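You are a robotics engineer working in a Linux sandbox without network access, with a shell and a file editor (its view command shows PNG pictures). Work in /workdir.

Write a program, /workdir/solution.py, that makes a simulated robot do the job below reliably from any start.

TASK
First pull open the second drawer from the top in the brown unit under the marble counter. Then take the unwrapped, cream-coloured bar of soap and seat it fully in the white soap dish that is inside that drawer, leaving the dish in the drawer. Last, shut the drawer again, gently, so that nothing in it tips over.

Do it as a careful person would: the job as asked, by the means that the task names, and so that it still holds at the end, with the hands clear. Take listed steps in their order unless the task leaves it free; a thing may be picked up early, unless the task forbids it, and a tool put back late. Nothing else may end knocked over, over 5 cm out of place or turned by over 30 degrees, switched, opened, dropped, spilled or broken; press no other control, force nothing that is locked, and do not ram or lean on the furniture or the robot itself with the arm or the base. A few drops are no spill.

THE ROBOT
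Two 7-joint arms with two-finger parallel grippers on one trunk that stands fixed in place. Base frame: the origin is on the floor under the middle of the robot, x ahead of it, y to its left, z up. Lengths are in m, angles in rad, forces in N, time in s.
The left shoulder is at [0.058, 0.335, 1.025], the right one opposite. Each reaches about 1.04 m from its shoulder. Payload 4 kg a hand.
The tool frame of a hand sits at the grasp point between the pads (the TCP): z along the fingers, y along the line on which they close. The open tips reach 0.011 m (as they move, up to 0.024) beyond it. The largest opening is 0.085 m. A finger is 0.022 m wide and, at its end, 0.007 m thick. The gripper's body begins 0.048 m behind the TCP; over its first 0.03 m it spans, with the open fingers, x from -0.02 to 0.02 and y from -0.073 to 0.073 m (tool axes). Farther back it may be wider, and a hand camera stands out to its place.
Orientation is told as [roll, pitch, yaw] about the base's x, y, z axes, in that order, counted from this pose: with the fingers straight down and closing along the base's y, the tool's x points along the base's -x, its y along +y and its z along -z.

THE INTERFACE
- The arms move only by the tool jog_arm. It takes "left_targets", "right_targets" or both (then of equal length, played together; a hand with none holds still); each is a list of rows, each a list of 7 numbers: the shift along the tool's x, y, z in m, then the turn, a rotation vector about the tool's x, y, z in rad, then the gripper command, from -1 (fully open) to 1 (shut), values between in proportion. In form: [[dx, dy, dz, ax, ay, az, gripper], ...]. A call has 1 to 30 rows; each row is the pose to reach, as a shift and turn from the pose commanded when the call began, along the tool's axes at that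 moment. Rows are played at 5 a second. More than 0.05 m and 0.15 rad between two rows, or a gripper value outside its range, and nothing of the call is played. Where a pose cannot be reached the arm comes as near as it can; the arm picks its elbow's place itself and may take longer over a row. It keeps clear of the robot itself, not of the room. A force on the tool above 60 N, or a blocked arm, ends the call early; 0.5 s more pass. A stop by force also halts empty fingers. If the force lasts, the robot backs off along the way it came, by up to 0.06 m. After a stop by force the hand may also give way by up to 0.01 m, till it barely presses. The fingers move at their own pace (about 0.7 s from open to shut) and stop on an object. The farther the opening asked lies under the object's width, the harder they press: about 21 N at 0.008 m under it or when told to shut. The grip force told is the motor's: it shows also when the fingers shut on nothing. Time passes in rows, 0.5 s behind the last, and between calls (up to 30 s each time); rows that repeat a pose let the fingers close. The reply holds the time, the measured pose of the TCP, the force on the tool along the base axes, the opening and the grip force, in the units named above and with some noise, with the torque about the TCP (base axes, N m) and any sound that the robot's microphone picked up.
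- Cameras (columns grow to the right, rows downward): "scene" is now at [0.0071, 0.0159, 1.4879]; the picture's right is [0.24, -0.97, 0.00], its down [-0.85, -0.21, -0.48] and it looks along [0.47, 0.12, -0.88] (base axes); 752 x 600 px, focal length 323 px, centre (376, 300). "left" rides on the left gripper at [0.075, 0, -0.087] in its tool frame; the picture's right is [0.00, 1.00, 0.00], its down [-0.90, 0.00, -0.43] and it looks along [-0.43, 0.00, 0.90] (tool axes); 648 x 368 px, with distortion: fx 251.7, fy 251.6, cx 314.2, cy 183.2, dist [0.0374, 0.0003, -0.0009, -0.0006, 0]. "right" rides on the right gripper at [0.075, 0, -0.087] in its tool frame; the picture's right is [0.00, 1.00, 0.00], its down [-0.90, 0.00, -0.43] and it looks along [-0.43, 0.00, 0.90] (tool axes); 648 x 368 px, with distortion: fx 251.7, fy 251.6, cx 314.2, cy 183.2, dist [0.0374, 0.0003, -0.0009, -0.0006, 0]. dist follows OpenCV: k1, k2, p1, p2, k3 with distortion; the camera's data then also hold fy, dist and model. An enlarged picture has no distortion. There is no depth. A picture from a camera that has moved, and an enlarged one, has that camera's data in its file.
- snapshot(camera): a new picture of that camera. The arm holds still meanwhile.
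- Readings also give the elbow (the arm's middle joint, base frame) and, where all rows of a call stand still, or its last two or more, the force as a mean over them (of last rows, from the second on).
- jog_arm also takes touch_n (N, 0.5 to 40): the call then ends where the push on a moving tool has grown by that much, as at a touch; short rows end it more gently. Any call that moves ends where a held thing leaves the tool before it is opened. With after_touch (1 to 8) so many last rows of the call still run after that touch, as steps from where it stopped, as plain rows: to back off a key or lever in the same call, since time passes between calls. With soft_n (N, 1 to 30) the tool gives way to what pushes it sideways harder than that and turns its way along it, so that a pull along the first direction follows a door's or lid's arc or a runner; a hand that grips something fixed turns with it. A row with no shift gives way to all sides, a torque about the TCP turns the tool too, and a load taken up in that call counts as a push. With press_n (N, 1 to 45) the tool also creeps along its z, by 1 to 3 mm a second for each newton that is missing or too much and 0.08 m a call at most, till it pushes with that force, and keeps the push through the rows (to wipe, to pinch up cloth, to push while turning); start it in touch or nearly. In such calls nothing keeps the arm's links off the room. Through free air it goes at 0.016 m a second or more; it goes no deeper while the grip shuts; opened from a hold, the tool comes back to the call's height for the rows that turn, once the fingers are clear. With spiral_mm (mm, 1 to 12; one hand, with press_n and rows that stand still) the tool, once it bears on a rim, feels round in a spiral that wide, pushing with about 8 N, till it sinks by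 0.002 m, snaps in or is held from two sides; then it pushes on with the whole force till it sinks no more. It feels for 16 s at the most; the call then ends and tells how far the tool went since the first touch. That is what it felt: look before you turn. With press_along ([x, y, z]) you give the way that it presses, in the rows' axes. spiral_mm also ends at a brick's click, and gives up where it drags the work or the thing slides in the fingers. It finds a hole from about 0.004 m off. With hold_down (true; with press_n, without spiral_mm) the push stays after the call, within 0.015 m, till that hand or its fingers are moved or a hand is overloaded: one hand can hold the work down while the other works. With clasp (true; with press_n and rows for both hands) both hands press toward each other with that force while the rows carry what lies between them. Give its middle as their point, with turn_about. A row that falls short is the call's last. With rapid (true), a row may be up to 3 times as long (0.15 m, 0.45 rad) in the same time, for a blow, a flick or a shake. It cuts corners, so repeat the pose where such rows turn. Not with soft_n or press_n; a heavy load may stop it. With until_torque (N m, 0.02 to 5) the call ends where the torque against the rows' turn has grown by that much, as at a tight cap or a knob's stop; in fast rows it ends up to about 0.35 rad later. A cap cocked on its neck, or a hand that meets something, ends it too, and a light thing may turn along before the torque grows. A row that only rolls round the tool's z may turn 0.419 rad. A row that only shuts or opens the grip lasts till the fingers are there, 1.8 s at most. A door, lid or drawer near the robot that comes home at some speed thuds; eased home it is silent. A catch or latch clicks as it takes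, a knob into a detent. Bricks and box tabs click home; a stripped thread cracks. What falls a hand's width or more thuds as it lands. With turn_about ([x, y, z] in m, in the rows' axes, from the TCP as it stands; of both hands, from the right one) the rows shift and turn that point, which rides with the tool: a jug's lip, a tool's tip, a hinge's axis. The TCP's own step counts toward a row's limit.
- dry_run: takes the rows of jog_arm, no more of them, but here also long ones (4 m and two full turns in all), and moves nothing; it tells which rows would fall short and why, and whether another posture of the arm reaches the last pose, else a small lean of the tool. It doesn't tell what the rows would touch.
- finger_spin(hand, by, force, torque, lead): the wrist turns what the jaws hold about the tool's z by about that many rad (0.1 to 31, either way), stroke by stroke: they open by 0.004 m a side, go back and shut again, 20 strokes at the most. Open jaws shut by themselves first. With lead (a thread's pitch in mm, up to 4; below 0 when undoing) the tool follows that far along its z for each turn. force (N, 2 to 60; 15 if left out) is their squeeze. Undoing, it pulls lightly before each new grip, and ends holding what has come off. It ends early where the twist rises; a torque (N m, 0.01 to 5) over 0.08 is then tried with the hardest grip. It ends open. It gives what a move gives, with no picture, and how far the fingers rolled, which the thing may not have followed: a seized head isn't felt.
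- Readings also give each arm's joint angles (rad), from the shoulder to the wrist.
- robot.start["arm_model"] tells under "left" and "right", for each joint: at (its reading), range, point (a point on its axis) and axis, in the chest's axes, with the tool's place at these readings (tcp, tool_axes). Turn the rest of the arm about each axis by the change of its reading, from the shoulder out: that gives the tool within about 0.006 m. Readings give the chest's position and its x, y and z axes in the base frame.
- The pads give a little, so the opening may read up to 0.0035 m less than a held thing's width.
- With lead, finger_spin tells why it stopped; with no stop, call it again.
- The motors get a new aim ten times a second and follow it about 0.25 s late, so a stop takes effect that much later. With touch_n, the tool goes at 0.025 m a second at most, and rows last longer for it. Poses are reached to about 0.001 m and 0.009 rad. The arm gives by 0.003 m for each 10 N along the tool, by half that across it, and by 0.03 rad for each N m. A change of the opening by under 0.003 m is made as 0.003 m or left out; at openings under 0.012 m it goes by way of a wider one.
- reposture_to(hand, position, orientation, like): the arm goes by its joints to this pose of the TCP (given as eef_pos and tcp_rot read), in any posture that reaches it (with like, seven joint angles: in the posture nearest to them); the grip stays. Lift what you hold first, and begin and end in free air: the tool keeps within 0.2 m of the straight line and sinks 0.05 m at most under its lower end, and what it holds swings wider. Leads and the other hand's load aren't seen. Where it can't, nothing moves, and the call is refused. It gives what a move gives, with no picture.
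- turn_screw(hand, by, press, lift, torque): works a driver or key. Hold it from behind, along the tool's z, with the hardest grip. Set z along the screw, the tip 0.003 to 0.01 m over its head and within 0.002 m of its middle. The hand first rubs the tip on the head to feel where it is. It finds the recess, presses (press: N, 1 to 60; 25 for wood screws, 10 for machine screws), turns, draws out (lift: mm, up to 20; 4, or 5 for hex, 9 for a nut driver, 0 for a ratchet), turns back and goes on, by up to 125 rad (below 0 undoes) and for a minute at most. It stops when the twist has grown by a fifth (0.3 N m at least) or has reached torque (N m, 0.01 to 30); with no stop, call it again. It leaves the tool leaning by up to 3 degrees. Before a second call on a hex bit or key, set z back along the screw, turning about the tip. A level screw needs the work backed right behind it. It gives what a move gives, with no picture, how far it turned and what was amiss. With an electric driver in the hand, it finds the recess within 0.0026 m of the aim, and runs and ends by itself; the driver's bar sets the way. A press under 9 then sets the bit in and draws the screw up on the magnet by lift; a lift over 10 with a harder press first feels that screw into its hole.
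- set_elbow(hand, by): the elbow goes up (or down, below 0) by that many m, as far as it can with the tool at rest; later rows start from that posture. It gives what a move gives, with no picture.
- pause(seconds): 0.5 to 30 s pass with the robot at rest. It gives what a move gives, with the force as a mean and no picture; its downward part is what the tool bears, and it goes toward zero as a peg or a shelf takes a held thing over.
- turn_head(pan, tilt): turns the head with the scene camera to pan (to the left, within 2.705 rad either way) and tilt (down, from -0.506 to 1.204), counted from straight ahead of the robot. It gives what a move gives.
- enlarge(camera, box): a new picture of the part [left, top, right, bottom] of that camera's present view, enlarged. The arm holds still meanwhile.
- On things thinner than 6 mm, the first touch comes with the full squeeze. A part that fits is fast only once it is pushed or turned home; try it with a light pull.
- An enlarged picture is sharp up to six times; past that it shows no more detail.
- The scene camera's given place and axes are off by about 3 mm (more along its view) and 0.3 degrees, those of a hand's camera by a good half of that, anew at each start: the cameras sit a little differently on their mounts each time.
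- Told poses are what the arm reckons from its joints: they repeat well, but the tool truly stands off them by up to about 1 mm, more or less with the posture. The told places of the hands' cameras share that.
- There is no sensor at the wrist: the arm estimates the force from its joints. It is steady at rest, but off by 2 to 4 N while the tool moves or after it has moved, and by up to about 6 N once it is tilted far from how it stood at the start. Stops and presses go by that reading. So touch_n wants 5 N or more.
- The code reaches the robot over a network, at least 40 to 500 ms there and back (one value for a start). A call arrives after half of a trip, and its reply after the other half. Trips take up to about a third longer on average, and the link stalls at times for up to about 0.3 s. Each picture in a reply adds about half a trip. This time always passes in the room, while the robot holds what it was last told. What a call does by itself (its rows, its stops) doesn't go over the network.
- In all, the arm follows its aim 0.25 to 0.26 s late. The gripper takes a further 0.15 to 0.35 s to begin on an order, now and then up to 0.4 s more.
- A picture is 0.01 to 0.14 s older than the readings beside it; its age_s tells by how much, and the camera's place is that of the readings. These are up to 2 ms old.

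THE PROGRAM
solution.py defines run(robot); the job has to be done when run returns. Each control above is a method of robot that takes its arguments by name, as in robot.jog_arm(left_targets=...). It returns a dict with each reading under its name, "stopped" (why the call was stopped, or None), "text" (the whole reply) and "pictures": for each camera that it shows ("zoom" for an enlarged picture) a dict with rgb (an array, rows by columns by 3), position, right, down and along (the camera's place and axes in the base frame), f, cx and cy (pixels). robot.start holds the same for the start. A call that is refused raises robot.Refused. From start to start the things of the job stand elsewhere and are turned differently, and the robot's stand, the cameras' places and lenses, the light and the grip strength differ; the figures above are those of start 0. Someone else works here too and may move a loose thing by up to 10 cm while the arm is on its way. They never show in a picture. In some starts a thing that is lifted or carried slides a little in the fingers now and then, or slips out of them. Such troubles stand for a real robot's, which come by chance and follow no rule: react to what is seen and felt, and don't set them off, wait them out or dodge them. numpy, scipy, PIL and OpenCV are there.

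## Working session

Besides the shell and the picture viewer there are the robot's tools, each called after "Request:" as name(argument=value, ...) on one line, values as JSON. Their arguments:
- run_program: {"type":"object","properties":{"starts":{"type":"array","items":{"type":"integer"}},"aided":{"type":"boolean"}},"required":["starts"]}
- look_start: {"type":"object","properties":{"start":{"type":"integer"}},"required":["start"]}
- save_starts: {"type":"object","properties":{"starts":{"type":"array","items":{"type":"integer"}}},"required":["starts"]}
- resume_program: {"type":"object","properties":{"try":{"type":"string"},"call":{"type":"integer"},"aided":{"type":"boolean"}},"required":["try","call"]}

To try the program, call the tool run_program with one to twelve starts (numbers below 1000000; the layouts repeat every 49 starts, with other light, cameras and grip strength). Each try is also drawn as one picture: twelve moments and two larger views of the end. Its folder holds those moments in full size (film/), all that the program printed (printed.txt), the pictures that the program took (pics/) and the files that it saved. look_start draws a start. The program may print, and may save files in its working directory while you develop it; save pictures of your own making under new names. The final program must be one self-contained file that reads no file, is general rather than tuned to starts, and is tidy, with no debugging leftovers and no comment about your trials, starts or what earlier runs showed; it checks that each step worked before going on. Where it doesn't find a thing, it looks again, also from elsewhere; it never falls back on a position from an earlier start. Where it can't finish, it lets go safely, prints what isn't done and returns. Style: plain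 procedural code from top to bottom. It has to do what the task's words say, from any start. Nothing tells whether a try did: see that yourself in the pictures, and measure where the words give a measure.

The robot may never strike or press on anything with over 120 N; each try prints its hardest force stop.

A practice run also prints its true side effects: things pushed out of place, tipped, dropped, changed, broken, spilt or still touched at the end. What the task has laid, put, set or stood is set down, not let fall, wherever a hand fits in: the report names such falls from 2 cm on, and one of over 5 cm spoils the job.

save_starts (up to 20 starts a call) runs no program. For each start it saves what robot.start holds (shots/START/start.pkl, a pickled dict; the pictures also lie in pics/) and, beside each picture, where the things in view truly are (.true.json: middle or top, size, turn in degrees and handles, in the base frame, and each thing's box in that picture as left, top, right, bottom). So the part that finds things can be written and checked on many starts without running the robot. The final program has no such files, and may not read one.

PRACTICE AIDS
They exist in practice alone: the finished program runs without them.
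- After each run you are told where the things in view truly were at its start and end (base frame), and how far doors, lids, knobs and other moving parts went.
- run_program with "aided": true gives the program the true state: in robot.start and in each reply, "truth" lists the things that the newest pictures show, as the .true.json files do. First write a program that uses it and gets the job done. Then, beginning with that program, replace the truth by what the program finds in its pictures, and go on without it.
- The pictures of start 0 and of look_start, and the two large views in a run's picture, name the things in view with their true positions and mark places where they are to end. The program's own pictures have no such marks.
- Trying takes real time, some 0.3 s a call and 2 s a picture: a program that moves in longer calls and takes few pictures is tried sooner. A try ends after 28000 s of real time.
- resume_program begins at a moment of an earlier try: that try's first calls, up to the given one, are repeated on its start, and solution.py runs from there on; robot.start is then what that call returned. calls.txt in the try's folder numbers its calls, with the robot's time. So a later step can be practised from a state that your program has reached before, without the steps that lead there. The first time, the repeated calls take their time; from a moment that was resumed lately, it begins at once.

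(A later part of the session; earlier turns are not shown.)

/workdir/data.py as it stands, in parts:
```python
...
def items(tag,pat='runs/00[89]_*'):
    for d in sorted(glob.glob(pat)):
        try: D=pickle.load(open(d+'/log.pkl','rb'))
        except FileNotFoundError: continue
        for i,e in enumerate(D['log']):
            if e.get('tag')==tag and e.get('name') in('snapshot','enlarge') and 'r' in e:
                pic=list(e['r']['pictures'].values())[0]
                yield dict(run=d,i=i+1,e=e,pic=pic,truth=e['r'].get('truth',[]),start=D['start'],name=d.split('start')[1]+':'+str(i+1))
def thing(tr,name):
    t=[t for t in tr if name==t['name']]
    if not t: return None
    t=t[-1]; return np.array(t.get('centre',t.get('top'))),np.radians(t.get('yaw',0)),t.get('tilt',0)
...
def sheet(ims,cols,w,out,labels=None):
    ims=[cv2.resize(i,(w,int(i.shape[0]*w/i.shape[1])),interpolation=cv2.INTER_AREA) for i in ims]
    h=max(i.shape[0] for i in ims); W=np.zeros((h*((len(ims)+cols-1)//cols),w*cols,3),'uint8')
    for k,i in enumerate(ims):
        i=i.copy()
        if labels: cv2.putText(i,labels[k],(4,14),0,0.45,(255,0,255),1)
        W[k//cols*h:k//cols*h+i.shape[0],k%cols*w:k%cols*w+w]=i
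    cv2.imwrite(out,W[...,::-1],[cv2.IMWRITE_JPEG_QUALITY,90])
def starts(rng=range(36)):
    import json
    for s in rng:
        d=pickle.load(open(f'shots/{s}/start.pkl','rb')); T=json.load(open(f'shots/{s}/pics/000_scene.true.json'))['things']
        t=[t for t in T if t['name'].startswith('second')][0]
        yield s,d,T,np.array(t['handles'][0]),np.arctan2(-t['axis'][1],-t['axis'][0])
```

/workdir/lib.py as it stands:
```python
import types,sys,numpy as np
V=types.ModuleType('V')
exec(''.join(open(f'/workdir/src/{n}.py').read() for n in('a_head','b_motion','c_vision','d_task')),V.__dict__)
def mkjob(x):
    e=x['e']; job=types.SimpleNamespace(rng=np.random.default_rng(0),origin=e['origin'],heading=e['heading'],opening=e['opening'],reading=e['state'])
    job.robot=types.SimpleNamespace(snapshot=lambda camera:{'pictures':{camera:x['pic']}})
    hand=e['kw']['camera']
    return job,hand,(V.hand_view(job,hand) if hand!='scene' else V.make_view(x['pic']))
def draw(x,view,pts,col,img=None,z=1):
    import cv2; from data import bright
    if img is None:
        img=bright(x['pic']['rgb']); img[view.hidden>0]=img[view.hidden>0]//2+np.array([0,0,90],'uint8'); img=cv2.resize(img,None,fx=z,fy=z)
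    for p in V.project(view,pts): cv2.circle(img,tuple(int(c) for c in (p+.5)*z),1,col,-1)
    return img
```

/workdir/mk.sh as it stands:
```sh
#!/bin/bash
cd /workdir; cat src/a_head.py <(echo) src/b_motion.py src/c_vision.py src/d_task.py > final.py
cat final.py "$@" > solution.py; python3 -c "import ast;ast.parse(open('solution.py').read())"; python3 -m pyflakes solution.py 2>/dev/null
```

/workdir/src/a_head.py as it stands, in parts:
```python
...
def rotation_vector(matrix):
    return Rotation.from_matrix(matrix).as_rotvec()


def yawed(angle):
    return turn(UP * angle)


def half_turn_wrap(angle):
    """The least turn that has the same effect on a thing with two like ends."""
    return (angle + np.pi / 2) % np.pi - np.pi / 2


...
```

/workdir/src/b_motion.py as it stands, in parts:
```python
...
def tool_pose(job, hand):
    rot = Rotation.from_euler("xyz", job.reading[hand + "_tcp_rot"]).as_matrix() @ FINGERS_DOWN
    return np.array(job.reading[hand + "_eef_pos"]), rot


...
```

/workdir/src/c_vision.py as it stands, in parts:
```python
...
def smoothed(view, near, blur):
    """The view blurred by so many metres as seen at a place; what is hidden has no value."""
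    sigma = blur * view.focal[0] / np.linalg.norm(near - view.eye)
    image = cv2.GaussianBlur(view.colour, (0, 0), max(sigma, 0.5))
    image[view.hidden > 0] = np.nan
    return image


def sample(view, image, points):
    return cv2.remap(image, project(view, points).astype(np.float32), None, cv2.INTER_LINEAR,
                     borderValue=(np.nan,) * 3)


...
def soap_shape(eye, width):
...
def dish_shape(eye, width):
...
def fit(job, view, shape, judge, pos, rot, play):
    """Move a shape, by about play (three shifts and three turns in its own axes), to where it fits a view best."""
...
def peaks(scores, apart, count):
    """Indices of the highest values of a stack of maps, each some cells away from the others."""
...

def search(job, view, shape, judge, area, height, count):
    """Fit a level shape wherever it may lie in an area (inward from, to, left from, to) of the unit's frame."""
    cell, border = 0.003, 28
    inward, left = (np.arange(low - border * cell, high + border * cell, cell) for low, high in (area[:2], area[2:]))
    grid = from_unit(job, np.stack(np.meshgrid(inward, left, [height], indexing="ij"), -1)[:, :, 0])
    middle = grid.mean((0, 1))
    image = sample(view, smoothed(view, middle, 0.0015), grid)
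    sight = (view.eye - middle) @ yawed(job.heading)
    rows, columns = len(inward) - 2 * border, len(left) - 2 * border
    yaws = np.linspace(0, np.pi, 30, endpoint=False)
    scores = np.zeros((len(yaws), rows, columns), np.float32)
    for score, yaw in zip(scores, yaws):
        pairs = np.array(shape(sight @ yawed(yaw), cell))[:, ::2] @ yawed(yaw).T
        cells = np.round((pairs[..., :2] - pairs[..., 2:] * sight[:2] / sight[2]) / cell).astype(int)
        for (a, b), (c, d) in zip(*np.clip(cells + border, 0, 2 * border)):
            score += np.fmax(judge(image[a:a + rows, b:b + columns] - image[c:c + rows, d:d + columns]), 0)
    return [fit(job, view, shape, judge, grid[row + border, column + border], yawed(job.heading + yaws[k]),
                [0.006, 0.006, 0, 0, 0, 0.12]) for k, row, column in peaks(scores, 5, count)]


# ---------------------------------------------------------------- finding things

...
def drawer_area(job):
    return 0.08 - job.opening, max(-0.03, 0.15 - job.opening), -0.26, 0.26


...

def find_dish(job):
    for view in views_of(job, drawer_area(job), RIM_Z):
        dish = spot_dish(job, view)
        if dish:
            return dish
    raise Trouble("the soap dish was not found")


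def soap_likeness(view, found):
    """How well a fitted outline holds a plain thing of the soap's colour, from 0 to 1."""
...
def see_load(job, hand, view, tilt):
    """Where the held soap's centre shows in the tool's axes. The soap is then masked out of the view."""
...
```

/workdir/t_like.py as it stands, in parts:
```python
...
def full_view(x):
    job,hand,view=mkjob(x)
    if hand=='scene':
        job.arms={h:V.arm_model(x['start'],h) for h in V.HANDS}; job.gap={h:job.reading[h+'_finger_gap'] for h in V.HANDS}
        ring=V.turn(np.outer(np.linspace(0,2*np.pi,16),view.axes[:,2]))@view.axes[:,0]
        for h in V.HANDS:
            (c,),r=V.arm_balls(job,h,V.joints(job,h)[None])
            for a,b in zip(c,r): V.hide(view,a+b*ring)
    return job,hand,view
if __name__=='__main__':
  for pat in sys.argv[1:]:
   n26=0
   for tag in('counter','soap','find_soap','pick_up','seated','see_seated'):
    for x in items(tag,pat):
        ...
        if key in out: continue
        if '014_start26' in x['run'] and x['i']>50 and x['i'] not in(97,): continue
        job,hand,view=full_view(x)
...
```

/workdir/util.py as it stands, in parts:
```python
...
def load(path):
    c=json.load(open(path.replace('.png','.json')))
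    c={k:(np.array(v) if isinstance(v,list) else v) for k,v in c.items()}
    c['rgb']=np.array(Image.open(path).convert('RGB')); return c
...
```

```bash
cd /workdir && python3 - <<'E'
from lib import *; from data import *
import collections
C=collections.defaultdict(list)
for s,d,T,h,hd in starts():
    for t in T:
        p=np.array(t.get('centre',t.get('top',[0,0,0])),float)
        C[t['name']].append((s,((p-h*[1,1,0])@V.yawed(hd)),t.get('size')))
for k,v in C.items():
    P=np.array([x[1] for x in v]); print(k,len(v),P.min(0).round(2),P.max(0).round(2),v[0][2])
E
cat > t_like2.py <<'E'
from t_like import *
out=pickle.load(open('cands.pkl','rb'))
cache=pickle.load(open('samp.pkl','rb')) if os.path.exists('samp.pkl') else {}
logs={}
for (run,i),c in out.items():
    if (run,i) in cache: continue
    if run not in logs: logs={run:pickle.load(open(run+'/log.pkl','rb'))}
    D=logs[run]; e=D['log'][i-1]; x=dict(e=e,pic=list(e['r']['pictures'].values())[0],start=D['start'])
    job,hand,view=full_view(x); S=[]
    for f in c['fs']:
        image=V.smoothed(view,f.pos,0.0015); eye=(view.eye-f.pos)@f.rot
        edge,_=V.soap_shape(eye,0.012); 
        rings=[edge*k for k in(1.3,1,.6,.2)]+[V.soap_shape(eye,w)[k] for w in(0.003,0.006,0.012) for k in(0,1)]
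        S.append(np.array([V.sample(view,image,(f.pos+p@f.rot.T)[None])[0] for p in rings]))
        f.old=V.soap_likeness(view,f)
    cache[(run,i)]=(c,S)
pickle.dump(cache,open('samp.pkl','wb'))
E
python3 t_like2.py; cat > t_like3.py <<'E'
from lib import *; import pickle,warnings
warnings.simplefilter('ignore')
cache=pickle.load(open('samp.pkl','rb'))
np.set_printoptions(precision=2,suppress=True,linewidth=200)
def feat(f,S):
    d=S[6]-S[9]; m=np.nanmedian(d,0); ins=S[:4].reshape(-1,3)
    return np.r_[m,np.nanmedian(np.abs(d-m),0)[1:].sum(),np.nanstd(ins,0)[1:].sum(),np.nanmedian(np.abs(S[4]-S[1]),0)[1]]
for k,(c,S) in cache.items():
    fs=c['fs']; g=[i for i,f in enumerate(fs) if f.err<0.016 and f.yerr<0.25]; b=[i for i,f in enumerate(fs) if f.err>0.025]
    s=c['name']+' '+c['hand'][0]+('D' if c['h']<.7 else 'C')
    if g: i=max(g,key=lambda i:fs[i].score); s+=f" s{fs[i].score:.2f} v{fs[i].seen:.1f} L{fs[i].old:.2f} {feat(fs[i],S[i])}"
    else: s+=' miss' if c['inview'] else ' -'
    if b: i=max(b,key=lambda i:fs[i].score*fs[i].seen**2); s+=f" || e{fs[i].err:.2f} s{fs[i].score:.2f} v{fs[i].seen:.1f} L{max(fs[j].old for j in b):.2f} {feat(fs[i],S[i])}"
    print(s)
E
python3 t_like3.py
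```

```text
second vanity drawer 36 [ 0.29 -0.    0.54] [0.3  0.   0.54] None
bar of soap 36 [ 0.05 -0.1   0.76] [0.26 0.37 0.76] [0.087, 0.057, 0.03]
top vanity drawer 3 [ 0.3  -0.    0.65] [0.3  0.   0.65] None
008s0:19 sC s0.84 v1.0 L0.64 [ 0.07  0.18 -0.05  0.04  0.06  0.05] || e0.26 s0.68 v1.0 L0.09 [-0.03  0.1  -0.07  0.22  0.29  0.23]
009s17:31 sC s0.88 v1.0 L0.79 [ 0.05  0.15 -0.03  0.05  0.05  0.05] || e0.48 s0.66 v1.0 L0.06 [-0.04  0.46 -0.21  0.42  0.15  0.05]
009s17:53 sC s0.88 v1.0 L0.77 [ 0.05  0.18 -0.04  0.02  0.05  0.04] || e0.40 s0.66 v1.0 L0.22 [-0.04  0.47 -0.22  0.42  0.15  0.05]
009s17:62 sC s0.89 v1.0 L0.74 [ 0.07  0.19 -0.04  0.03  0.04  0.04] || e0.30 s0.65 v1.0 L0.21 [ 0.02  0.26 -0.18  0.39  0.22  0.12]
009s2:19 sC s0.86 v1.0 L0.78 [ 0.14  0.15 -0.02  0.03  0.04  0.05] || e0.20 s0.74 v1.0 L0.50 [-0.03  0.45 -0.24  0.46  0.13  0.05]
009s2:31 sC s0.86 v1.0 L0.57 [-0.02  0.14 -0.03  0.05  0.05  0.05] || e0.30 s0.71 v1.0 L0.14 [-0.03  0.46 -0.24  0.46  0.13  0.05]
009s2:43 sC s0.85 v1.0 L0.53 [-0.03  0.15 -0.04  0.03  0.05  0.04] || e0.35 s0.69 v1.0 L0.01 [-0.04  0.48 -0.24  0.48  0.14  0.05]
009s2:63 sC s0.86 v1.0 L0.69 [ 0.12  0.18 -0.04  0.04  0.05  0.04] || e0.08 s0.64 v1.0 L0.00 [-0.29 -0.01  0.02  0.07  0.11  0.02]
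009s22:19 sC s0.88 v1.0 L0.76 [ 0.12  0.16 -0.03  0.01  0.04  0.05] || e0.24 s0.70 v1.0 L0.07 [-0.01  0.48 -0.23  0.37  0.15  0.05]
009s22:38 sC s0.90 v1.0 L0.84 [ 0.1   0.17 -0.04  0.04  0.04  0.04] || e0.40 s0.69 v1.0 L0.08 [-0.01  0.52 -0.25  0.41  0.14  0.06]
009s24:29 sC s0.85 v1.0 L0.76 [ 0.07  0.13 -0.03  0.02  0.05  0.05] || e0.34 s0.71 v1.0 L0.08 [-0.05  0.44 -0.22  0.42  0.17  0.07]
009s25:30 sC s0.84 v1.0 L0.80 [ 0.05  0.16 -0.03  0.03  0.03  0.03] || e0.45 s0.70 v1.0 L0.11 [-0.01  0.48 -0.24  0.42  0.15  0.05]
009s26:19 sC s0.86 v1.0 L0.74 [ 0.15  0.09 -0.01  0.09  0.05  0.05] || e0.18 s0.72 v1.0 L0.06 [-0.01  0.43 -0.2   0.43  0.18  0.08]
009s26:34 sC s0.87 v1.0 L0.76 [ 0.06  0.1  -0.02  0.08  0.04  0.06] || e0.09 s0.66 v1.0 L0.26 [-0.01  0.43 -0.21  0.48  0.18  0.11]
009s26:54 sC s0.89 v1.0 L0.81 [ 0.07  0.18 -0.04  0.03  0.04  0.04] || e0.26 s0.65 v1.0 L0.13 [ 0.01  0.4  -0.22  0.51  0.19  0.07]
009s26:65 sC s0.88 v0.9 L0.49 [ 0.09  0.18 -0.04  0.02  0.05  0.03] || e0.38 s0.70 v1.0 L0.10 [-0.02  0.45 -0.21  0.37  0.17  0.08]
009s3:19 sC s0.88 v1.0 L0.83 [ 0.11  0.16 -0.04  0.02  0.03  0.05] || e0.40 s0.73 v1.0 L0.10 [-0.02  0.55 -0.29  0.47  0.18  0.07]
009s30:18 sC s0.90 v1.0 L0.79 [ 0.15  0.17 -0.04  0.04  0.06  0.05] || e0.46 s0.71 v1.0 L0.08 [-0.02  0.5  -0.25  0.5   0.13  0.06]
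009s35:19 sC s0.89 v1.0 L0.62 [ 0.39  0.18 -0.04  0.04  0.07  0.05] || e0.60 s0.70 v1.0 L0.09 [-0.02  0.54 -0.26  0.45  0.14  0.06]
009s4:29 sC s0.88 v1.0 L0.82 [ 0.21  0.15 -0.03  0.02  0.03  0.04] || e0.54 s0.71 v1.0 L0.09 [-0.04  0.37 -0.2   0.45  0.17  0.06]
009s6:31 sC s0.84 v1.0 L0.73 [ 0.13  0.17 -0.04  0.03  0.06  0.05] || e0.28 s0.69 v1.0 L0.06 [ 0.    0.5  -0.24  0.45  0.18  0.06]
009s8:19 sC s0.88 v1.0 L0.82 [ 0.1   0.13 -0.03  0.03  0.04  0.04] || e0.32 s0.69 v1.0 L0.09 [-0.02  0.28 -0.16  0.48  0.21  0.03]
008s0:22 lC s0.77 v1.0 L0.58 [ 0.32  0.17 -0.04  0.05  0.08  0.04] || e0.05 s0.45 v1.0 L0.07 [-0.02 -0.04 -0.    0.09  0.08  0.03]
009s17:37 lC s0.82 v1.0 L0.69 [ 0.1   0.14 -0.03  0.03  0.05  0.06] || e0.07 s0.53 v1.0 L0.03 [-0.13 -0.08  0.01  0.1   0.03  0.02]
009s17:56 rC s0.76 v1.0 L0.65 [ 0.18  0.13 -0.03  0.06  0.05  0.04] || e0.10 s0.73 v1.0 L0.29 [ 0.08  0.29 -0.06  0.15  0.09  0.03]
009s17:65 rC s0.76 v1.0 L0.65 [ 0.15  0.12 -0.03  0.05  0.05  0.05] || e0.09 s0.68 v1.0 L0.29 [-0.03  0.07 -0.04  0.12  0.08  0.04]
009s2:22 lC s0.81 v1.0 L0.77 [ 0.17  0.14 -0.04  0.02  0.02  0.03] || e0.06 s0.58 v1.0 L0.10 [0.18 0.03 0.   0.03 0.05 0.01]
009s2:35 lC s0.61 v1.0 L0.51 [ 0.16  0.11 -0.02  0.03  0.04  0.05] || e0.08 s0.48 v1.0 L0.23 [ 0.03 -0.    0.    0.03  0.03  0.02]
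009s2:47 lC s0.61 v1.0 L0.58 [ 0.15  0.1  -0.03  0.03  0.04  0.04] || e0.07 s0.55 v1.0 L0.03 [-0.01 -0.05  0.01  0.08  0.02  0.01]
009s2:69 rC s0.83 v1.0 L0.40 [ 0.38  0.11 -0.01  0.04  0.05  0.06] || e0.10 s0.50 v1.0 L0.24 [ 0.05  0.07 -0.03  0.14  0.03  0.01]
009s22:22 lC s0.84 v1.0 L0.79 [ 0.19  0.15 -0.05  0.03  0.02  0.04] || e0.06 s0.56 v1.0 L0.25 [0.16 0.03 0.01 0.03 0.05 0.02]
009s22:41 lC s0.81 v1.0 L0.61 [ 0.33  0.11 -0.02  0.03  0.07  0.06] || e0.08 s0.63 v1.0 L0.29 [ 0.03  0.02 -0.01  0.1   0.1   0.02]
009s25:36 rC s0.71 v1.0 L0.66 [ 0.04  0.14 -0.03  0.03  0.03  0.05] || e0.03 s0.31 v1.0 L0.18 [-0.09  0.01 -0.    0.04  0.13  0.01]
009s26:26 rC s0.81 v1.0 L0.77 [ 0.19  0.14 -0.03  0.02  0.03  0.05] || e0.10 s0.61 v1.0 L0.11 [-0.04  0.39 -0.24  0.58  0.15  0.06]
009s26:38 rC s0.81 v1.0 L0.77 [ 0.2   0.15 -0.03  0.02  0.02  0.05] || e0.09 s0.63 v1.0 L0.09 [-0.04  0.57 -0.28  0.51  0.19  0.03]
009s26:58 lC s0.79 v1.0 L0.60 [ 0.14  0.16 -0.04  0.03  0.05  0.03] || e0.06 s0.53 v1.0 L0.36 [ 0.03 -0.03  0.    0.06  0.16  0.03]
009s26:68 lC s0.78 v1.0 L0.67 [ 0.33  0.16 -0.03  0.05  0.05  0.05] || e0.08 s0.48 v1.0 L0.23 [-0.01 -0.05  0.01  0.07  0.03  0.02]
009s3:22 lC s0.83 v1.0 L0.44 [ 0.13  0.12 -0.02  0.05  0.06  0.04] || e0.03 s0.38 v1.0 L0.11 [ 0.02  0.03 -0.    0.04  0.06  0.01]
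009s30:21 lC s0.87 v1.0 L0.61 [ 0.22  0.1  -0.02  0.03  0.08  0.07] || e0.08 s0.44 v1.0 L0.15 [ 0.03  0.03 -0.01  0.05  0.05  0.02]
009s35:22 lC s0.84 v1.0 L0.57 [ 0.29  0.13 -0.02  0.04  0.09  0.08] || e0.09 s0.54 v1.0 L0.20 [ 0.01  0.02 -0.    0.07  0.13  0.02]
009s8:22 lC s0.84 v1.0 L0.57 [ 0.12  0.11 -0.02  0.05  0.06  0.05] || e0.04 s0.39 v1.0 L0.03 [-0.07 -0.01  0.    0.03  0.1   0.02]
008s0:36 lD s0.85 v1.0 L0.71 [ 0.23 -0.08  0.02  0.09  0.04  0.02] || e0.03 s0.65 v1.0 L0.32 [-0.34 -0.02  0.01  0.07  0.06  0.03]
009s17:79 rD s0.83 v1.0 L0.30 [ 0.55 -0.02  0.    0.07  0.04  0.03] || e0.03 s0.65 v1.0 L0.45 [-0.58 -0.06  0.03  0.07  0.06  0.04]
009s2:83 rD s0.85 v1.0 L0.64 [ 0.43 -0.08  0.03  0.05  0.03  0.03] || e0.03 s0.60 v1.0 L0.53 [-0.24 -0.03  0.01  0.05  0.04  0.02]
009s22:55 lD s0.85 v1.0 L0.78 [ 0.39 -0.08  0.02  0.07  0.03  0.02] || e0.03 s0.61 v1.0 L0.38 [-0.43 -0.06  0.02  0.06  0.06  0.02]
009s25:50 rD s0.81 v1.0 L0.70 [ 0.38 -0.06  0.02  0.07  0.03  0.04] || e0.03 s0.71 v1.0 L0.46 [-0.35 -0.04  0.01  0.08  0.07  0.03]
009s26:82 lD s0.82 v1.0 L0.46 [ 0.47 -0.05  0.    0.11  0.03  0.01] || e0.03 s0.63 v1.0 L0.43 [-0.6  -0.09  0.04  0.09  0.06  0.02]
009s3:36 lD s0.83 v1.0 L0.70 [ 0.44 -0.08  0.02  0.06  0.02  0.03] || e0.03 s0.48 v1.0 L0.34 [-0.54 -0.04  0.01  0.04  0.06  0.02]
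009s30:35 lD s0.82 v1.0 L0.26 [ 0.53 -0.03 -0.    0.07  0.02  0.03] || e0.04 s0.58 v1.0 L0.22 [-0.03 -0.03  0.    0.07  0.05  0.02]
009s35:36 lD s0.85 v1.0 L0.74 [ 0.46 -0.04  0.02  0.08  0.04  0.02] || e0.03 s0.60 v1.0 L0.39 [-0.51 -0.04  0.01  0.08  0.05  0.02]
009s8:36 lD s0.80 v1.0 L0.76 [ 0.34 -0.07  0.01  0.04  0.03  0.03] || e0.03 s0.59 v1.0 L0.35 [-0.66 -0.04  0.01  0.04  0.06  0.02]
014s0:19 sC s0.85 v1.0 L0.69 [ 0.06  0.18 -0.05  0.04  0.06  0.05] || e0.40 s0.70 v1.0 L0.11 [-0.01  0.45 -0.24  0.42  0.15  0.06]
014s26:19 sC s0.86 v1.0 L0.72 [0.13 0.06 0.   0.11 0.06 0.04] || e0.18 s0.73 v1.0 L0.04 [-0.03  0.4  -0.19  0.39  0.19  0.11]
014s26:34 sC s0.88 v1.0 L0.83 [ 0.04  0.14 -0.03  0.03  0.03  0.04] || e0.16 s0.57 v1.0 L0.31 [ 0.45 -0.   -0.    0.03  0.02  0.01]
014s26:39 sC s0.88 v1.0 L0.25 [ 0.1   0.15 -0.03  0.06  0.05  0.03] || e0.22 s0.65 v1.0 L0.19 [-0.02  0.06 -0.06  0.2   0.2   0.05]
014s26:40 sD - || e0.44 s0.72 v1.0 L0.08 [-0.46 -0.19  0.18  0.34  0.28  0.13]
014s26:41 sC s0.88 v1.0 L0.24 [ 0.11  0.15 -0.03  0.06  0.05  0.03] || e0.22 s0.65 v1.0 L0.18 [-0.    0.06 -0.07  0.2   0.2   0.05]
014s26:42 sD - || e0.44 s0.72 v1.0 L0.29 [-0.45 -0.2   0.17  0.34  0.28  0.12]
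014s26:44 sC s0.89 v1.0 L0.81 [ 0.1   0.14 -0.03  0.03  0.04  0.04] || e0.25 s0.72 v1.0 L0.04 [-0.04  0.42 -0.2   0.41  0.17  0.1 ]
014s26:49 sC s0.88 v1.0 L0.25 [ 0.11  0.14 -0.03  0.06  0.05  0.04] || e0.22 s0.67 v1.0 L0.14 [ 0.01  0.28 -0.24  0.47  0.13  0.05]
014s26:50 sD - || e0.44 s0.68 v1.0 L0.07 [-0.48 -0.11  0.14  0.36  0.28  0.14]
014s0:22 lC s0.78 v1.0 L0.59 [ 0.32  0.18 -0.04  0.05  0.08  0.04] || e0.05 s0.48 v1.0 L0.06 [-0.03 -0.06 -0.01  0.11  0.08  0.03]
014s26:22 lC s0.82 v1.0 L0.66 [ 0.21  0.04 -0.    0.16  0.06  0.03] || e0.03 s0.58 v1.0 L0.19 [ 0.28 -0.    0.    0.22  0.26  0.05]
014s26:37 lC s0.83 v1.0 L0.20 [ 0.18  0.16 -0.04  0.04  0.04  0.02] || e0.07 s0.48 v1.0 L0.29 [-0.18 -0.04 -0.    0.03  0.03  0.01]
014s26:47 lC s0.83 v1.0 L0.21 [ 0.18  0.16 -0.04  0.04  0.04  0.02] || e0.04 s0.49 v1.0 L0.28 [-0.19  0.01 -0.    0.05  0.16  0.02]
014s26:97 lC s0.84 v1.0 L0.20 [ 0.17  0.16 -0.04  0.04  0.04  0.02] || e0.04 s0.51 v1.0 L0.31 [-0.16  0.02 -0.01  0.06  0.16  0.03]
014s0:39 lD s0.83 v1.0 L0.62 [ 0.4  -0.08  0.01  0.09  0.04  0.03] || e0.04 s0.60 v1.0 L0.29 [-0.2  -0.04  0.02  0.06  0.06  0.04]
```

```bash
cd /workdir && cat > t_like4.py <<'E'
from lib import *; import pickle,warnings
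warnings.simplefilter('ignore')
cache=pickle.load(open('samp.pkl','rb'))
np.set_printoptions(precision=2,suppress=True,linewidth=220)
def run(TC,TD,un,pw,ii=6,oo=9,show=False):
    def L(f,S):
        t,sp=np.array(TC if f.pos[2]>.7 else TD); d=(S[ii]-S[oo]-t)/sp
        ok=np.isfinite(d[:,0])
        if ok.sum()<10: return 0
        m=np.exp(-(d[ok]**2).sum(1)/2).mean()
        return f.score*f.seen**pw*m*np.exp(-(np.nanstd(S[:4].reshape(-1,3),0)[1:].sum()/un)**2/2)
    R={}
    for k,(c,S) in cache.items():
        fs=c['fs']; l=np.array([L(f,s) for f,s in zip(fs,S)])
        g=[l[i] for i,f in enumerate(fs) if f.err<0.016 and f.yerr<0.25]; b=[l[i] for i,f in enumerate(fs) if f.err>0.025]
        r=R.setdefault(c['hand'][0].replace('l','h').replace('r','h')+('D' if c['h']<.7 else 'C'),([],[]))
        if g: r[0].append((max(g),c['name']))
        r[1].append((max(b),c['name']))
    for k,(g,b) in R.items():
        g.sort(); b.sort(reverse=True)
        print('  ',k,'true',[f'{v:.2f}'+(' '+n if show else '') for v,n in g[:5]],'med %.2f'%np.median([v for v,n in g] or [0]),'false',[f'{v:.2f}'+(' '+n if show else '') for v,n in b[:5]])
if __name__=='__main__':
  for TC,TD,un,pw in [(((.15,.15,-.035),(.35,.07,.04)),((.35,-.07,.015),(.25,.05,.04)),.12,1),
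                    (((.15,.16,-.035),(.3,.06,.04)),((.4,-.07,.015),(.25,.05,.04)),.10,1),
                    (((.2,.17,-.035),(.3,.07,.04)),((.4,-.07,.015),(.2,.06,.04)),.10,1),]:
    print(TC,TD,un,pw); run(TC,TD,un,pw,show=True)
E
python3 t_like4.py
```

```text
((0.15, 0.15, -0.035), (0.35, 0.07, 0.04)) ((0.35, -0.07, 0.015), (0.25, 0.05, 0.04)) 0.12 1
   sC true ['0.32 009s26:19', '0.32 009s26:34', '0.36 009s2:31', '0.37 014s26:19', '0.41 014s26:39'] med 0.54 false ['0.20 009s2:19', '0.10 009s26:34', '0.08 009s17:53', '0.07 014s26:34', '0.06 009s2:63']
   hC true ['0.28 014s0:22', '0.29 008s0:22', '0.30 014s26:22', '0.35 009s2:35', '0.36 009s2:47'] med 0.42 false ['0.11 009s17:56', '0.11 009s22:22', '0.10 009s2:22', '0.10 009s22:41', '0.10 009s35:22']
   hD true ['0.18 014s0:39', '0.19 009s17:79', '0.20 008s0:36', '0.25 009s35:36', '0.27 009s26:82'] med 0.28 false ['0.09 009s22:55', '0.07 009s30:35', '0.07 014s0:39', '0.07 009s8:36', '0.06 009s17:79']
   sD true [] med 0.00 false ['0.14 014s26:42', '0.05 014s26:50', '0.04 014s26:40']
((0.15, 0.16, -0.035), (0.3, 0.06, 0.04)) ((0.4, -0.07, 0.015), (0.25, 0.05, 0.04)) 0.1 1
   sC true ['0.28 009s26:19', '0.28 009s26:34', '0.29 009s2:31', '0.34 014s26:19', '0.36 009s2:43'] med 0.49 false ['0.17 009s2:19', '0.07 009s26:34', '0.06 009s17:53', '0.04 014s26:34', '0.04 009s2:63']
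   hC true ['0.22 014s0:22', '0.22 008s0:22', '0.26 009s22:41', '0.27 009s2:47', '0.28 009s2:35'] med 0.34 false ['0.07 009s35:22', '0.07 009s22:22', '0.07 014s26:97', '0.06 009s2:22', '0.06 009s17:56']
   hD true ['0.18 014s0:39', '0.18 008s0:36', '0.20 009s17:79', '0.24 009s35:36', '0.27 009s26:82'] med 0.28 false ['0.08 009s22:55', '0.07 014s0:39', '0.06 009s30:35', '0.06 009s8:36', '0.05 009s17:79']
   sD true [] med 0.00 false ['0.10 014s26:42', '0.03 014s26:50', '0.03 014s26:40']
((0.2, 0.17, -0.035), (0.3, 0.07, 0.04)) ((0.4, -0.07, 0.015), (0.2, 0.06, 0.04)) 0.1 1
   sC true ['0.26 009s26:19', '0.27 009s26:34', '0.29 009s2:31', '0.33 014s26:19', '0.36 009s2:43'] med 0.48 false ['0.16 009s2:19', '0.07 009s26:34', '0.06 009s17:53', '0.04 014s26:34', '0.04 009s2:63']
   hC true ['0.25 014s0:22', '0.25 008s0:22', '0.28 009s22:41', '0.29 009s2:47', '0.29 009s2:35'] med 0.35 false ['0.09 009s2:69', '0.08 009s35:22', '0.08 009s22:22', '0.07 009s17:56', '0.07 009s26:58']
   hD true ['0.17 014s0:39', '0.17 008s0:36', '0.21 009s17:79', '0.23 009s35:36', '0.28 009s30:35'] med 0.28 false ['0.08 009s22:55', '0.07 014s0:39', '0.05 009s8:36', '0.05 009s17:79', '0.04 008s0:36']
   sD true [] med 0.00 false ['0.06 014s26:42', '0.03 014s26:50', '0.03 014s26:40']
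```

```bash
cd /workdir && cat > t_look.py <<'E'
from lib import *; from data import *
ims=[];labs=[]
for x in items('put_in_dish',sys.argv[1]):
    job,hand,view=mkjob(x)
    d=thing(x['truth'],'soap dish'); s=thing(x['truth'],'bar of soap')
    p,R=V.tool_pose(job,hand)
    tilt=float(sys.argv[2]) if len(sys.argv)>2 else 0
    yaw=np.arctan2(-R[1,0],-R[0,0]); tilt=V.rotation_vector(V.yawed(-yaw)@R@V.FINGERS_DOWN)[1]
    V.see_load(job,hand,view,tilt)
    fs=V.search(job,view,V.dish_shape,V.judge_dish,V.drawer_area(job),V.RIM_Z,6)
    print(x['name'],round(tilt,2),[(round(float(f.score),2),round(float(f.seen),2),int(1000*np.linalg.norm((f.pos-d[0])[:2])) if d else None) for f in fs])
    f=max(fs,key=lambda f:f.score*f.seen**.5)
    a,b=V.dish_shape(None,0.001); img=draw(x,view,f.pos+a[:60:2]@f.rot.T,(255,0,0),z=1)
    ims.append(img); labs.append(x['name'])
sheet(ims[:12],3,640,'pics/t_look.jpg',labs)
E
python3 t_look.py 'runs/014_start0'
```

```text
0:30 -0.0 [(0.23, 1.0, 263), (0.35, 1.0, 268), (0.25, 1.0, 167), (0.19, 1.0, 158), (0.29, 0.97, 312), (0.29, 1.0, 153)]
0:33 0.0 [(0.24, 0.86, 112), (0.16, 1.0, 152), (0.19, 1.0, 149), (0.18, 1.0, 137), (0.19, 0.86, 162), (0.21, 1.0, 133)]
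```

View /workdir/pics/t_look.jpg

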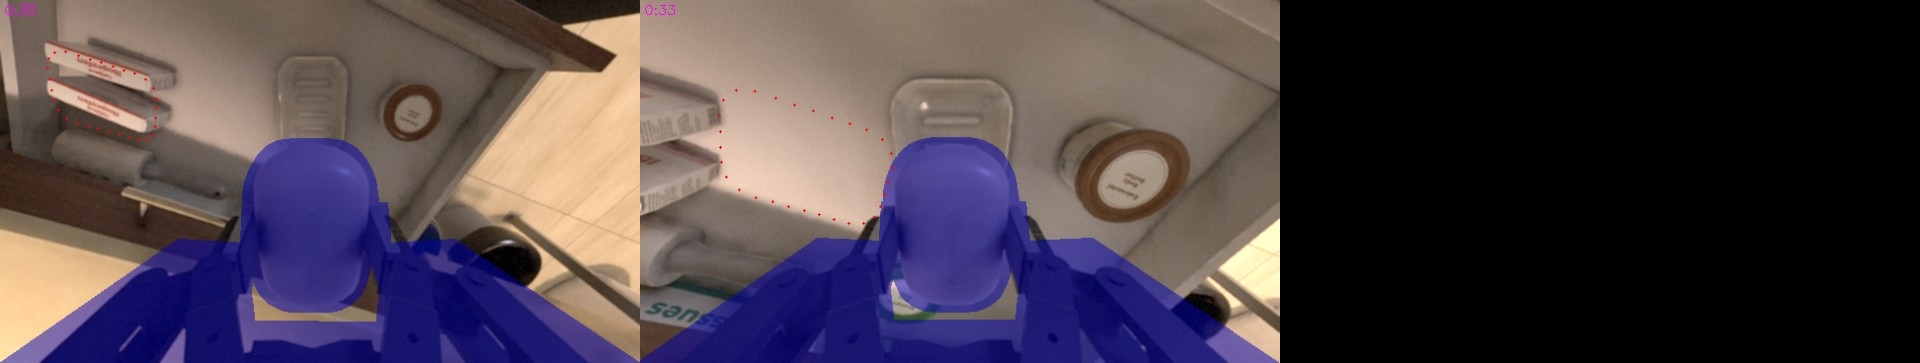

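```bash
cd /workdir && cat > t_dish2.py <<'E'
from t_like import *
import time,re
src=open('src/c_vision.py').read()
S=src[src.index('def search('):src.index('# ---------------------------------------------------------------- finding')]
variants={'fmax':S,'signed':S.replace('np.fmax(judge(image[a:a + rows, b:b + columns] - image[c:c + rows, d:d + columns]), 0)','np.nan_to_num(judge(image[a:a + rows, b:b + columns] - image[c:c + rows, d:d + columns]))')}
F={}
for k,s in variants.items():
    ns=dict(V.__dict__); exec(s,ns); F[k]=ns['search']
for pat in sys.argv[1:]:
  for tag in('drawer','load','seated','find_dish','put_in_dish','see_seated'):
    for x in items(tag,pat):
        if '014_start26' in x['run'] and x['i']>40: continue
        d=thing(x['truth'],'soap dish')
        if d is None: continue
        job,hand,view=full_view(x)
        if hand!='scene' and job.reading[hand+'_finger_gap']<0.06:
            p,R=V.tool_pose(job,hand)
            yaw=np.arctan2(-R[1,0],-R[0,0]); V.see_load(job,hand,view,V.rotation_vector(V.yawed(-yaw)@R@V.FINGERS_DOWN)[1])
        out=''
        for k,f in F.items():
            fs=f(job,view,V.dish_shape,V.judge_dish,V.drawer_area(job),V.RIM_Z,6)
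            g=[(i,f) for i,f in enumerate(fs) if np.linalg.norm((f.pos-d[0])[:2])<0.015 and abs(V.half_turn_wrap(f.yaw-d[1]))<.15]; b=[f.score*f.seen**.5 for f in fs if np.linalg.norm((f.pos-d[0])[:2])>0.025]
            out+=f" | {k} "+(f"#{g[0][0]} {g[0][1].score:.2f} v{g[0][1].seen:.1f}" if g else 'MISS')+f" f{max(b):.2f}"
        print(tag[:4],x['name'],out)
E
python3 t_dish2.py 'runs/00[89]_*' 'runs/014_*' 2>&1 | awk '{printf "%s;  ", $0; if (NR%2==0) print ""}'
```

```text
draw 0:18  | fmax #0 0.82 v1.0 f0.40 | signed #0 0.82 v1.0 f0.34;  draw 17:30  | fmax #2 0.56 v1.0 f0.28 | signed #3 0.57 v1.0 f0.32;  
draw 17:52  | fmax #1 0.62 v1.0 f0.28 | signed #0 0.63 v1.0 f0.32;  draw 17:61  | fmax #0 0.66 v1.0 f0.33 | signed #0 0.66 v1.0 f0.31;  
draw 2:18  | fmax #0 0.75 v1.0 f0.34 | signed #0 0.75 v1.0 f0.31;  draw 2:30  | fmax #0 0.76 v1.0 f0.34 | signed #0 0.76 v1.0 f0.31;  
draw 2:42  | fmax #0 0.76 v1.0 f0.35 | signed #0 0.76 v1.0 f0.32;  draw 2:62  | fmax #0 0.76 v1.0 f0.37 | signed #0 0.76 v1.0 f0.33;  
draw 22:18  | fmax #0 0.83 v1.0 f0.30 | signed #0 0.83 v1.0 f0.35;  draw 22:37  | fmax #0 0.84 v1.0 f0.28 | signed #0 0.84 v1.0 f0.32;  
draw 24:28  | fmax #1 0.65 v1.0 f0.29 | signed #3 0.65 v1.0 f0.30;  draw 25:29  | fmax #0 0.74 v1.0 f0.33 | signed #0 0.74 v1.0 f0.37;  
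draw 26:18  | fmax #0 0.74 v1.0 f0.36 | signed #0 0.74 v1.0 f0.35;  draw 26:33  | fmax #0 0.72 v1.0 f0.33 | signed #0 0.72 v1.0 f0.30;  
draw 26:53  | fmax #0 0.75 v1.0 f0.37 | signed #0 0.75 v1.0 f0.38;  draw 26:64  | fmax #0 0.75 v1.0 f0.35 | signed #0 0.75 v1.0 f0.34;  
draw 3:18  | fmax #0 0.76 v1.0 f0.38 | signed #0 0.76 v1.0 f0.40;  draw 30:17  | fmax #0 0.75 v1.0 f0.40 | signed #0 0.76 v1.0 f0.36;  
draw 35:18  | fmax #0 0.84 v1.0 f0.45 | signed #0 0.84 v1.0 f0.45;  draw 4:28  | fmax #0 0.52 v1.0 f0.30 | signed #0 0.53 v1.0 f0.34;  
draw 6:30  | fmax #0 0.67 v1.0 f0.39 | signed #0 0.67 v1.0 f0.34;  draw 8:18  | fmax #1 0.69 v1.0 f0.32 | signed #0 0.69 v1.0 f0.32;  
load 0:30  | fmax MISS f0.25 | signed #5 0.72 v0.4 f0.25;  load 17:45  | fmax MISS f0.11 | signed MISS f0.11;  
load 17:73  | fmax MISS f0.22 | signed MISS f0.25;  load 2:55  | fmax MISS f0.21 | signed MISS f0.21;  
load 2:77  | fmax MISS f0.21 | signed MISS f0.21;  load 22:30  | fmax MISS f0.06 | signed MISS f0.06;  
load 22:49  | fmax MISS f0.25 | signed MISS f0.39;  load 25:44  | fmax #2 0.73 v0.5 f0.20 | signed #0 0.73 v0.5 f0.21;  
load 26:46  | fmax MISS f0.02 | signed MISS f0.02;  load 26:76  | fmax MISS f0.21 | signed MISS f0.23;  
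load 3:30  | fmax MISS f0.27 | signed MISS f0.27;  load 30:29  | fmax MISS f0.34 | signed MISS f0.28;  
load 35:30  | fmax MISS f0.28 | signed #3 0.94 v0.4 f0.28;  load 8:30  | fmax MISS f0.38 | signed MISS f0.37;  
seat 0:36  | fmax #2 0.65 v1.0 f0.29 | signed MISS f0.29;  seat 17:79  | fmax #0 0.91 v1.0 f0.28 | signed #0 0.91 v1.0 f0.28;  
seat 2:83  | fmax #0 0.91 v1.0 f0.33 | signed #0 0.91 v1.0 f0.33;  seat 22:55  | fmax #0 0.76 v1.0 f0.27 | signed #0 0.76 v1.0 f0.27;  
seat 25:50  | fmax #0 0.76 v1.0 f0.28 | signed #0 0.76 v1.0 f0.27;  seat 26:82  | fmax #2 0.88 v1.0 f0.27 | signed MISS f0.27;  
seat 3:36  | fmax #0 0.71 v1.0 f0.27 | signed #1 0.71 v1.0 f0.32;  seat 30:35  | fmax #0 0.79 v1.0 f0.40 | signed #3 0.79 v1.0 f0.40;  
seat 35:36  | fmax #0 0.90 v1.0 f0.25 | signed #0 0.90 v1.0 f0.25;  seat 8:36  | fmax MISS f0.36 | signed MISS f0.35;  
find 0:18  | fmax #0 0.82 v1.0 f0.40 | signed #0 0.82 v1.0 f0.33;  find 26:18  | fmax #0 0.71 v1.0 f0.38 | signed #0 0.71 v1.0 f0.33;  
find 26:33  | fmax #0 0.72 v1.0 f0.38 | signed #0 0.72 v1.0 f0.37;  find 26:38  | fmax #0 0.70 v1.0 f0.40 | signed #0 0.70 v1.0 f0.34;  
put_ 0:30  | fmax MISS f0.35 | signed #4 0.64 v0.7 f0.35;  put_ 0:33  | fmax MISS f0.22 | signed MISS f0.26;  
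see_ 0:39  | fmax #0 0.63 v1.0 f0.32 | signed #0 0.63 v1.0 f0.32;  
```

```bash
cd /workdir && cat > t_dish3.py <<'E'
from t_like import *
import time,re
src=open('src/c_vision.py').read()
S=src[src.index('def search('):src.index('# ---------------------------------------------------------------- finding')]
S=S.replace('np.fmax(judge(image[a:a + rows, b:b + columns] - image[c:c + rows, d:d + columns]), 0)','NEG(judge(image[a:a + rows, b:b + columns] - image[c:c + rows, d:d + columns]))').replace('np.pi, 30,','np.pi, NY,').replace('[:, ::2]','[:, ::SK]')
if not os.path.exists('dviews.pkl'):
  W=[]
  for pat in('runs/00[89]_*','runs/014_*'):
   for tag in('drawer','load','seated','find_dish','put_in_dish','see_seated'):
    seen=set()
    for x in items(tag,pat):
        if (x['run'] in seen and tag in('drawer','find_dish')): continue
        seen.add(x['run'])
        d=thing(x['truth'],'soap dish')
        if d is None: continue
        job,hand,view=full_view(x)
        if hand!='scene' and job.reading[hand+'_finger_gap']<0.06:
            p,R=V.tool_pose(job,hand)
            yaw=np.arctan2(-R[1,0],-R[0,0]); V.see_load(job,hand,view,V.rotation_vector(V.yawed(-yaw)@R@V.FINGERS_DOWN)[1])
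        f=V.fit(job,view,V.dish_shape,V.judge_dish,np.r_[d[0][:2],V.RIM_Z],V.yawed(d[1]),[.008,.008,0,0,0,.05])
        if f.seen<0.55: continue
        job.robot=None; W.append((tag[:4]+x['name'],job,view,d,f))
  pickle.dump(W,open('dviews.pkl','wb'))
W=pickle.load(open('dviews.pkl','rb'))
def test(label,judge,NEG=np.nan_to_num,NY=30,SK=2,count=6,shape=V.dish_shape):
    ns=dict(V.__dict__,NEG=NEG,NY=NY,SK=SK); exec(S,ns); G=[];B=[];M=[];R=[]; t0=time.time()
    for name,job,view,d,_ in W:
        fs=ns['search'](job,view,shape,judge,V.drawer_area(job),V.RIM_Z,count)
        g=[(i,f) for i,f in enumerate(fs) if np.linalg.norm((f.pos-d[0])[:2])<0.015 and abs(V.half_turn_wrap(f.yaw-d[1]))<.15]; b=[f.score*f.seen**.5 for f in fs if np.linalg.norm((f.pos-d[0])[:2])>0.025]
        if g: G.append(max(f.score*f.seen**.5 for i,f in g)); R.append(g[0][0])
        else: M.append(name)
        B.append(max(b))
    print(label,f'{(time.time()-t0)/len(W):.1f}s true',np.sort(G)[:5].astype(float).round(2),'false',np.sort(B)[::-1][:4].astype(float).round(2),'ranks',sorted(R)[::-1][:7],'miss',M,flush=True)
if __name__=='__main__':
    np.set_printoptions(precision=2,suppress=True,linewidth=200)
    for name,job,view,d,f in W[::3]:
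        im=V.smoothed(view,f.pos,0.001); a,b=(V.sample(view,im,(f.pos+p@f.rot.T)[None])[0] for p in V.dish_shape(None,0.002)); s=a-b
        print(name,np.nanpercentile(s[:60,0],[10,50,90]),np.nanpercentile(s[60:,0],[10,50,90]),np.nanpercentile(s[:,1],[10,50,90]),np.nanpercentile(s[:,2],[10,50,90]))
    test('signed 60',V.judge_dish,NY=60)
    mild=lambda s:np.tanh(s[...,0]/0.08)/(1+(s[...,0]/0.6)**2+(s[...,1]/0.15)**2+(s[...,2]/0.08)**2)
    test('mild 30',mild); test('mild 60',mild,NY=60)
E
python3 t_dish3.py 2>&1 | grep -v Warn
```

```text
draw0:18 [0.06 0.27 0.49] [0.01 0.08 0.21] [-0.06 -0.    0.04] [-0.03  0.    0.03]
draw22:18 [0.09 0.24 0.41] [0.02 0.07 0.3 ] [-0.07 -0.01  0.04] [-0.03  0.    0.03]
draw26:18 [0.02 0.16 0.53] [-0.01  0.09  0.17] [-0.07 -0.02  0.05] [-0.02  0.    0.03]
draw35:18 [-0.07  0.02  0.35] [-0.12  0.02  0.14] [-0.03 -0.    0.03] [-0.02 -0.    0.02]
draw8:18 [-0.02  0.09  0.63] [0.   0.13 0.26] [-0.04 -0.01  0.03] [-0.02  0.    0.02]
seat2:83 [0.09 0.24 0.5 ] [0.09 0.3  0.53] [-0.03  0.03  0.09] [-0.04 -0.01  0.02]
seat26:82 [0.03 0.12 0.29] [0.22 0.38 0.54] [-0.07  0.    0.1 ] [-0.04 -0.01  0.03]
seat35:36 [0.05 0.19 0.33] [0.1  0.4  0.65] [-0.07 -0.    0.08] [-0.03  0.    0.03]
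find26:18 [0.03 0.19 0.55] [-0.05  0.08  0.2 ] [-0.04 -0.01  0.05] [-0.02  0.    0.03]
signed 60 0.3s true [0.52 0.54 0.57 0.63 0.65] false [0.45 0.42 0.4  0.4 ] ranks [2, 1, 1, 0, 0, 0, 0] miss ['seat0:36', 'seat26:82', 'seat8:36']
mild 30 0.3s true [0.44 0.48 0.5  0.51 0.51] false [0.33 0.32 0.32 0.31] ranks [5, 5, 3, 3, 1, 0, 0] miss ['draw24:28', 'draw4:28', 'seat0:36', 'seat26:82', 'seat8:36']
mild 60 0.4s true [0.44 0.48 0.5  0.51 0.51] false [0.33 0.32 0.32 0.31] ranks [4, 1, 0, 0, 0, 0, 0] miss ['draw24:28', 'draw4:28', 'seat0:36', 'seat26:82', 'seat8:36', 'see_0:39']
```

```bash
cd /workdir && cat > t_dish4.py <<'E'
from t_dish3 import *
import t_dish3 as T
np.set_printoptions(precision=2,suppress=True,linewidth=200)
mild=lambda s:np.tanh(s[...,0]/0.1)/(1+(s[...,0]/1.0)**2+(s[...,2]/0.1)**2)
S0=T.S
test('signed 60 c20',V.judge_dish,NY=60,count=20)
test('mild 60 c20',mild,NY=60,count=20)
T.S=S0.replace('cell, border = 0.003, 28','cell, border = 0.002, 42').replace('smoothed(view, middle, 0.0015)','smoothed(view, middle, 0.001)').replace('peaks(scores, 5','peaks(scores, 8')
test('fine signed 60 c20',V.judge_dish,NY=60,count=20)
test('fine mild 60 c20',mild,NY=60,count=20)
test('fine mild 45 all',mild,NY=45,count=20,SK=1)
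E
python3 t_dish4.py 2>&1 | grep -v Warn
```

```text
signed 60 c20 0.9s true [0.52 0.54 0.57 0.63 0.65] false [0.45 0.42 0.4  0.4 ] ranks [6, 2, 1, 1, 0, 0, 0] miss ['seat0:36', 'seat8:36']
mild 60 c20 1.0s true [0.48 0.51 0.52 0.57 0.59] false [0.39 0.38 0.35 0.34] ranks [2, 1, 1, 0, 0, 0, 0] miss ['seat0:36', 'seat26:82', 'seat8:36']
fine signed 60 c20 1.0s true [0.54 0.55 0.57 0.63 0.65] false [0.45 0.4  0.4  0.39] ranks [1, 0, 0, 0, 0, 0, 0] miss []
fine mild 60 c20 1.1s true [0.48 0.51 0.52 0.57 0.59] false [0.39 0.38 0.37 0.34] ranks [0, 0, 0, 0, 0, 0, 0] miss []
fine mild 45 all 1.2s true [0.48 0.51 0.52 0.56 0.59] false [0.38 0.37 0.35 0.35] ranks [0, 0, 0, 0, 0, 0, 0] miss []
```

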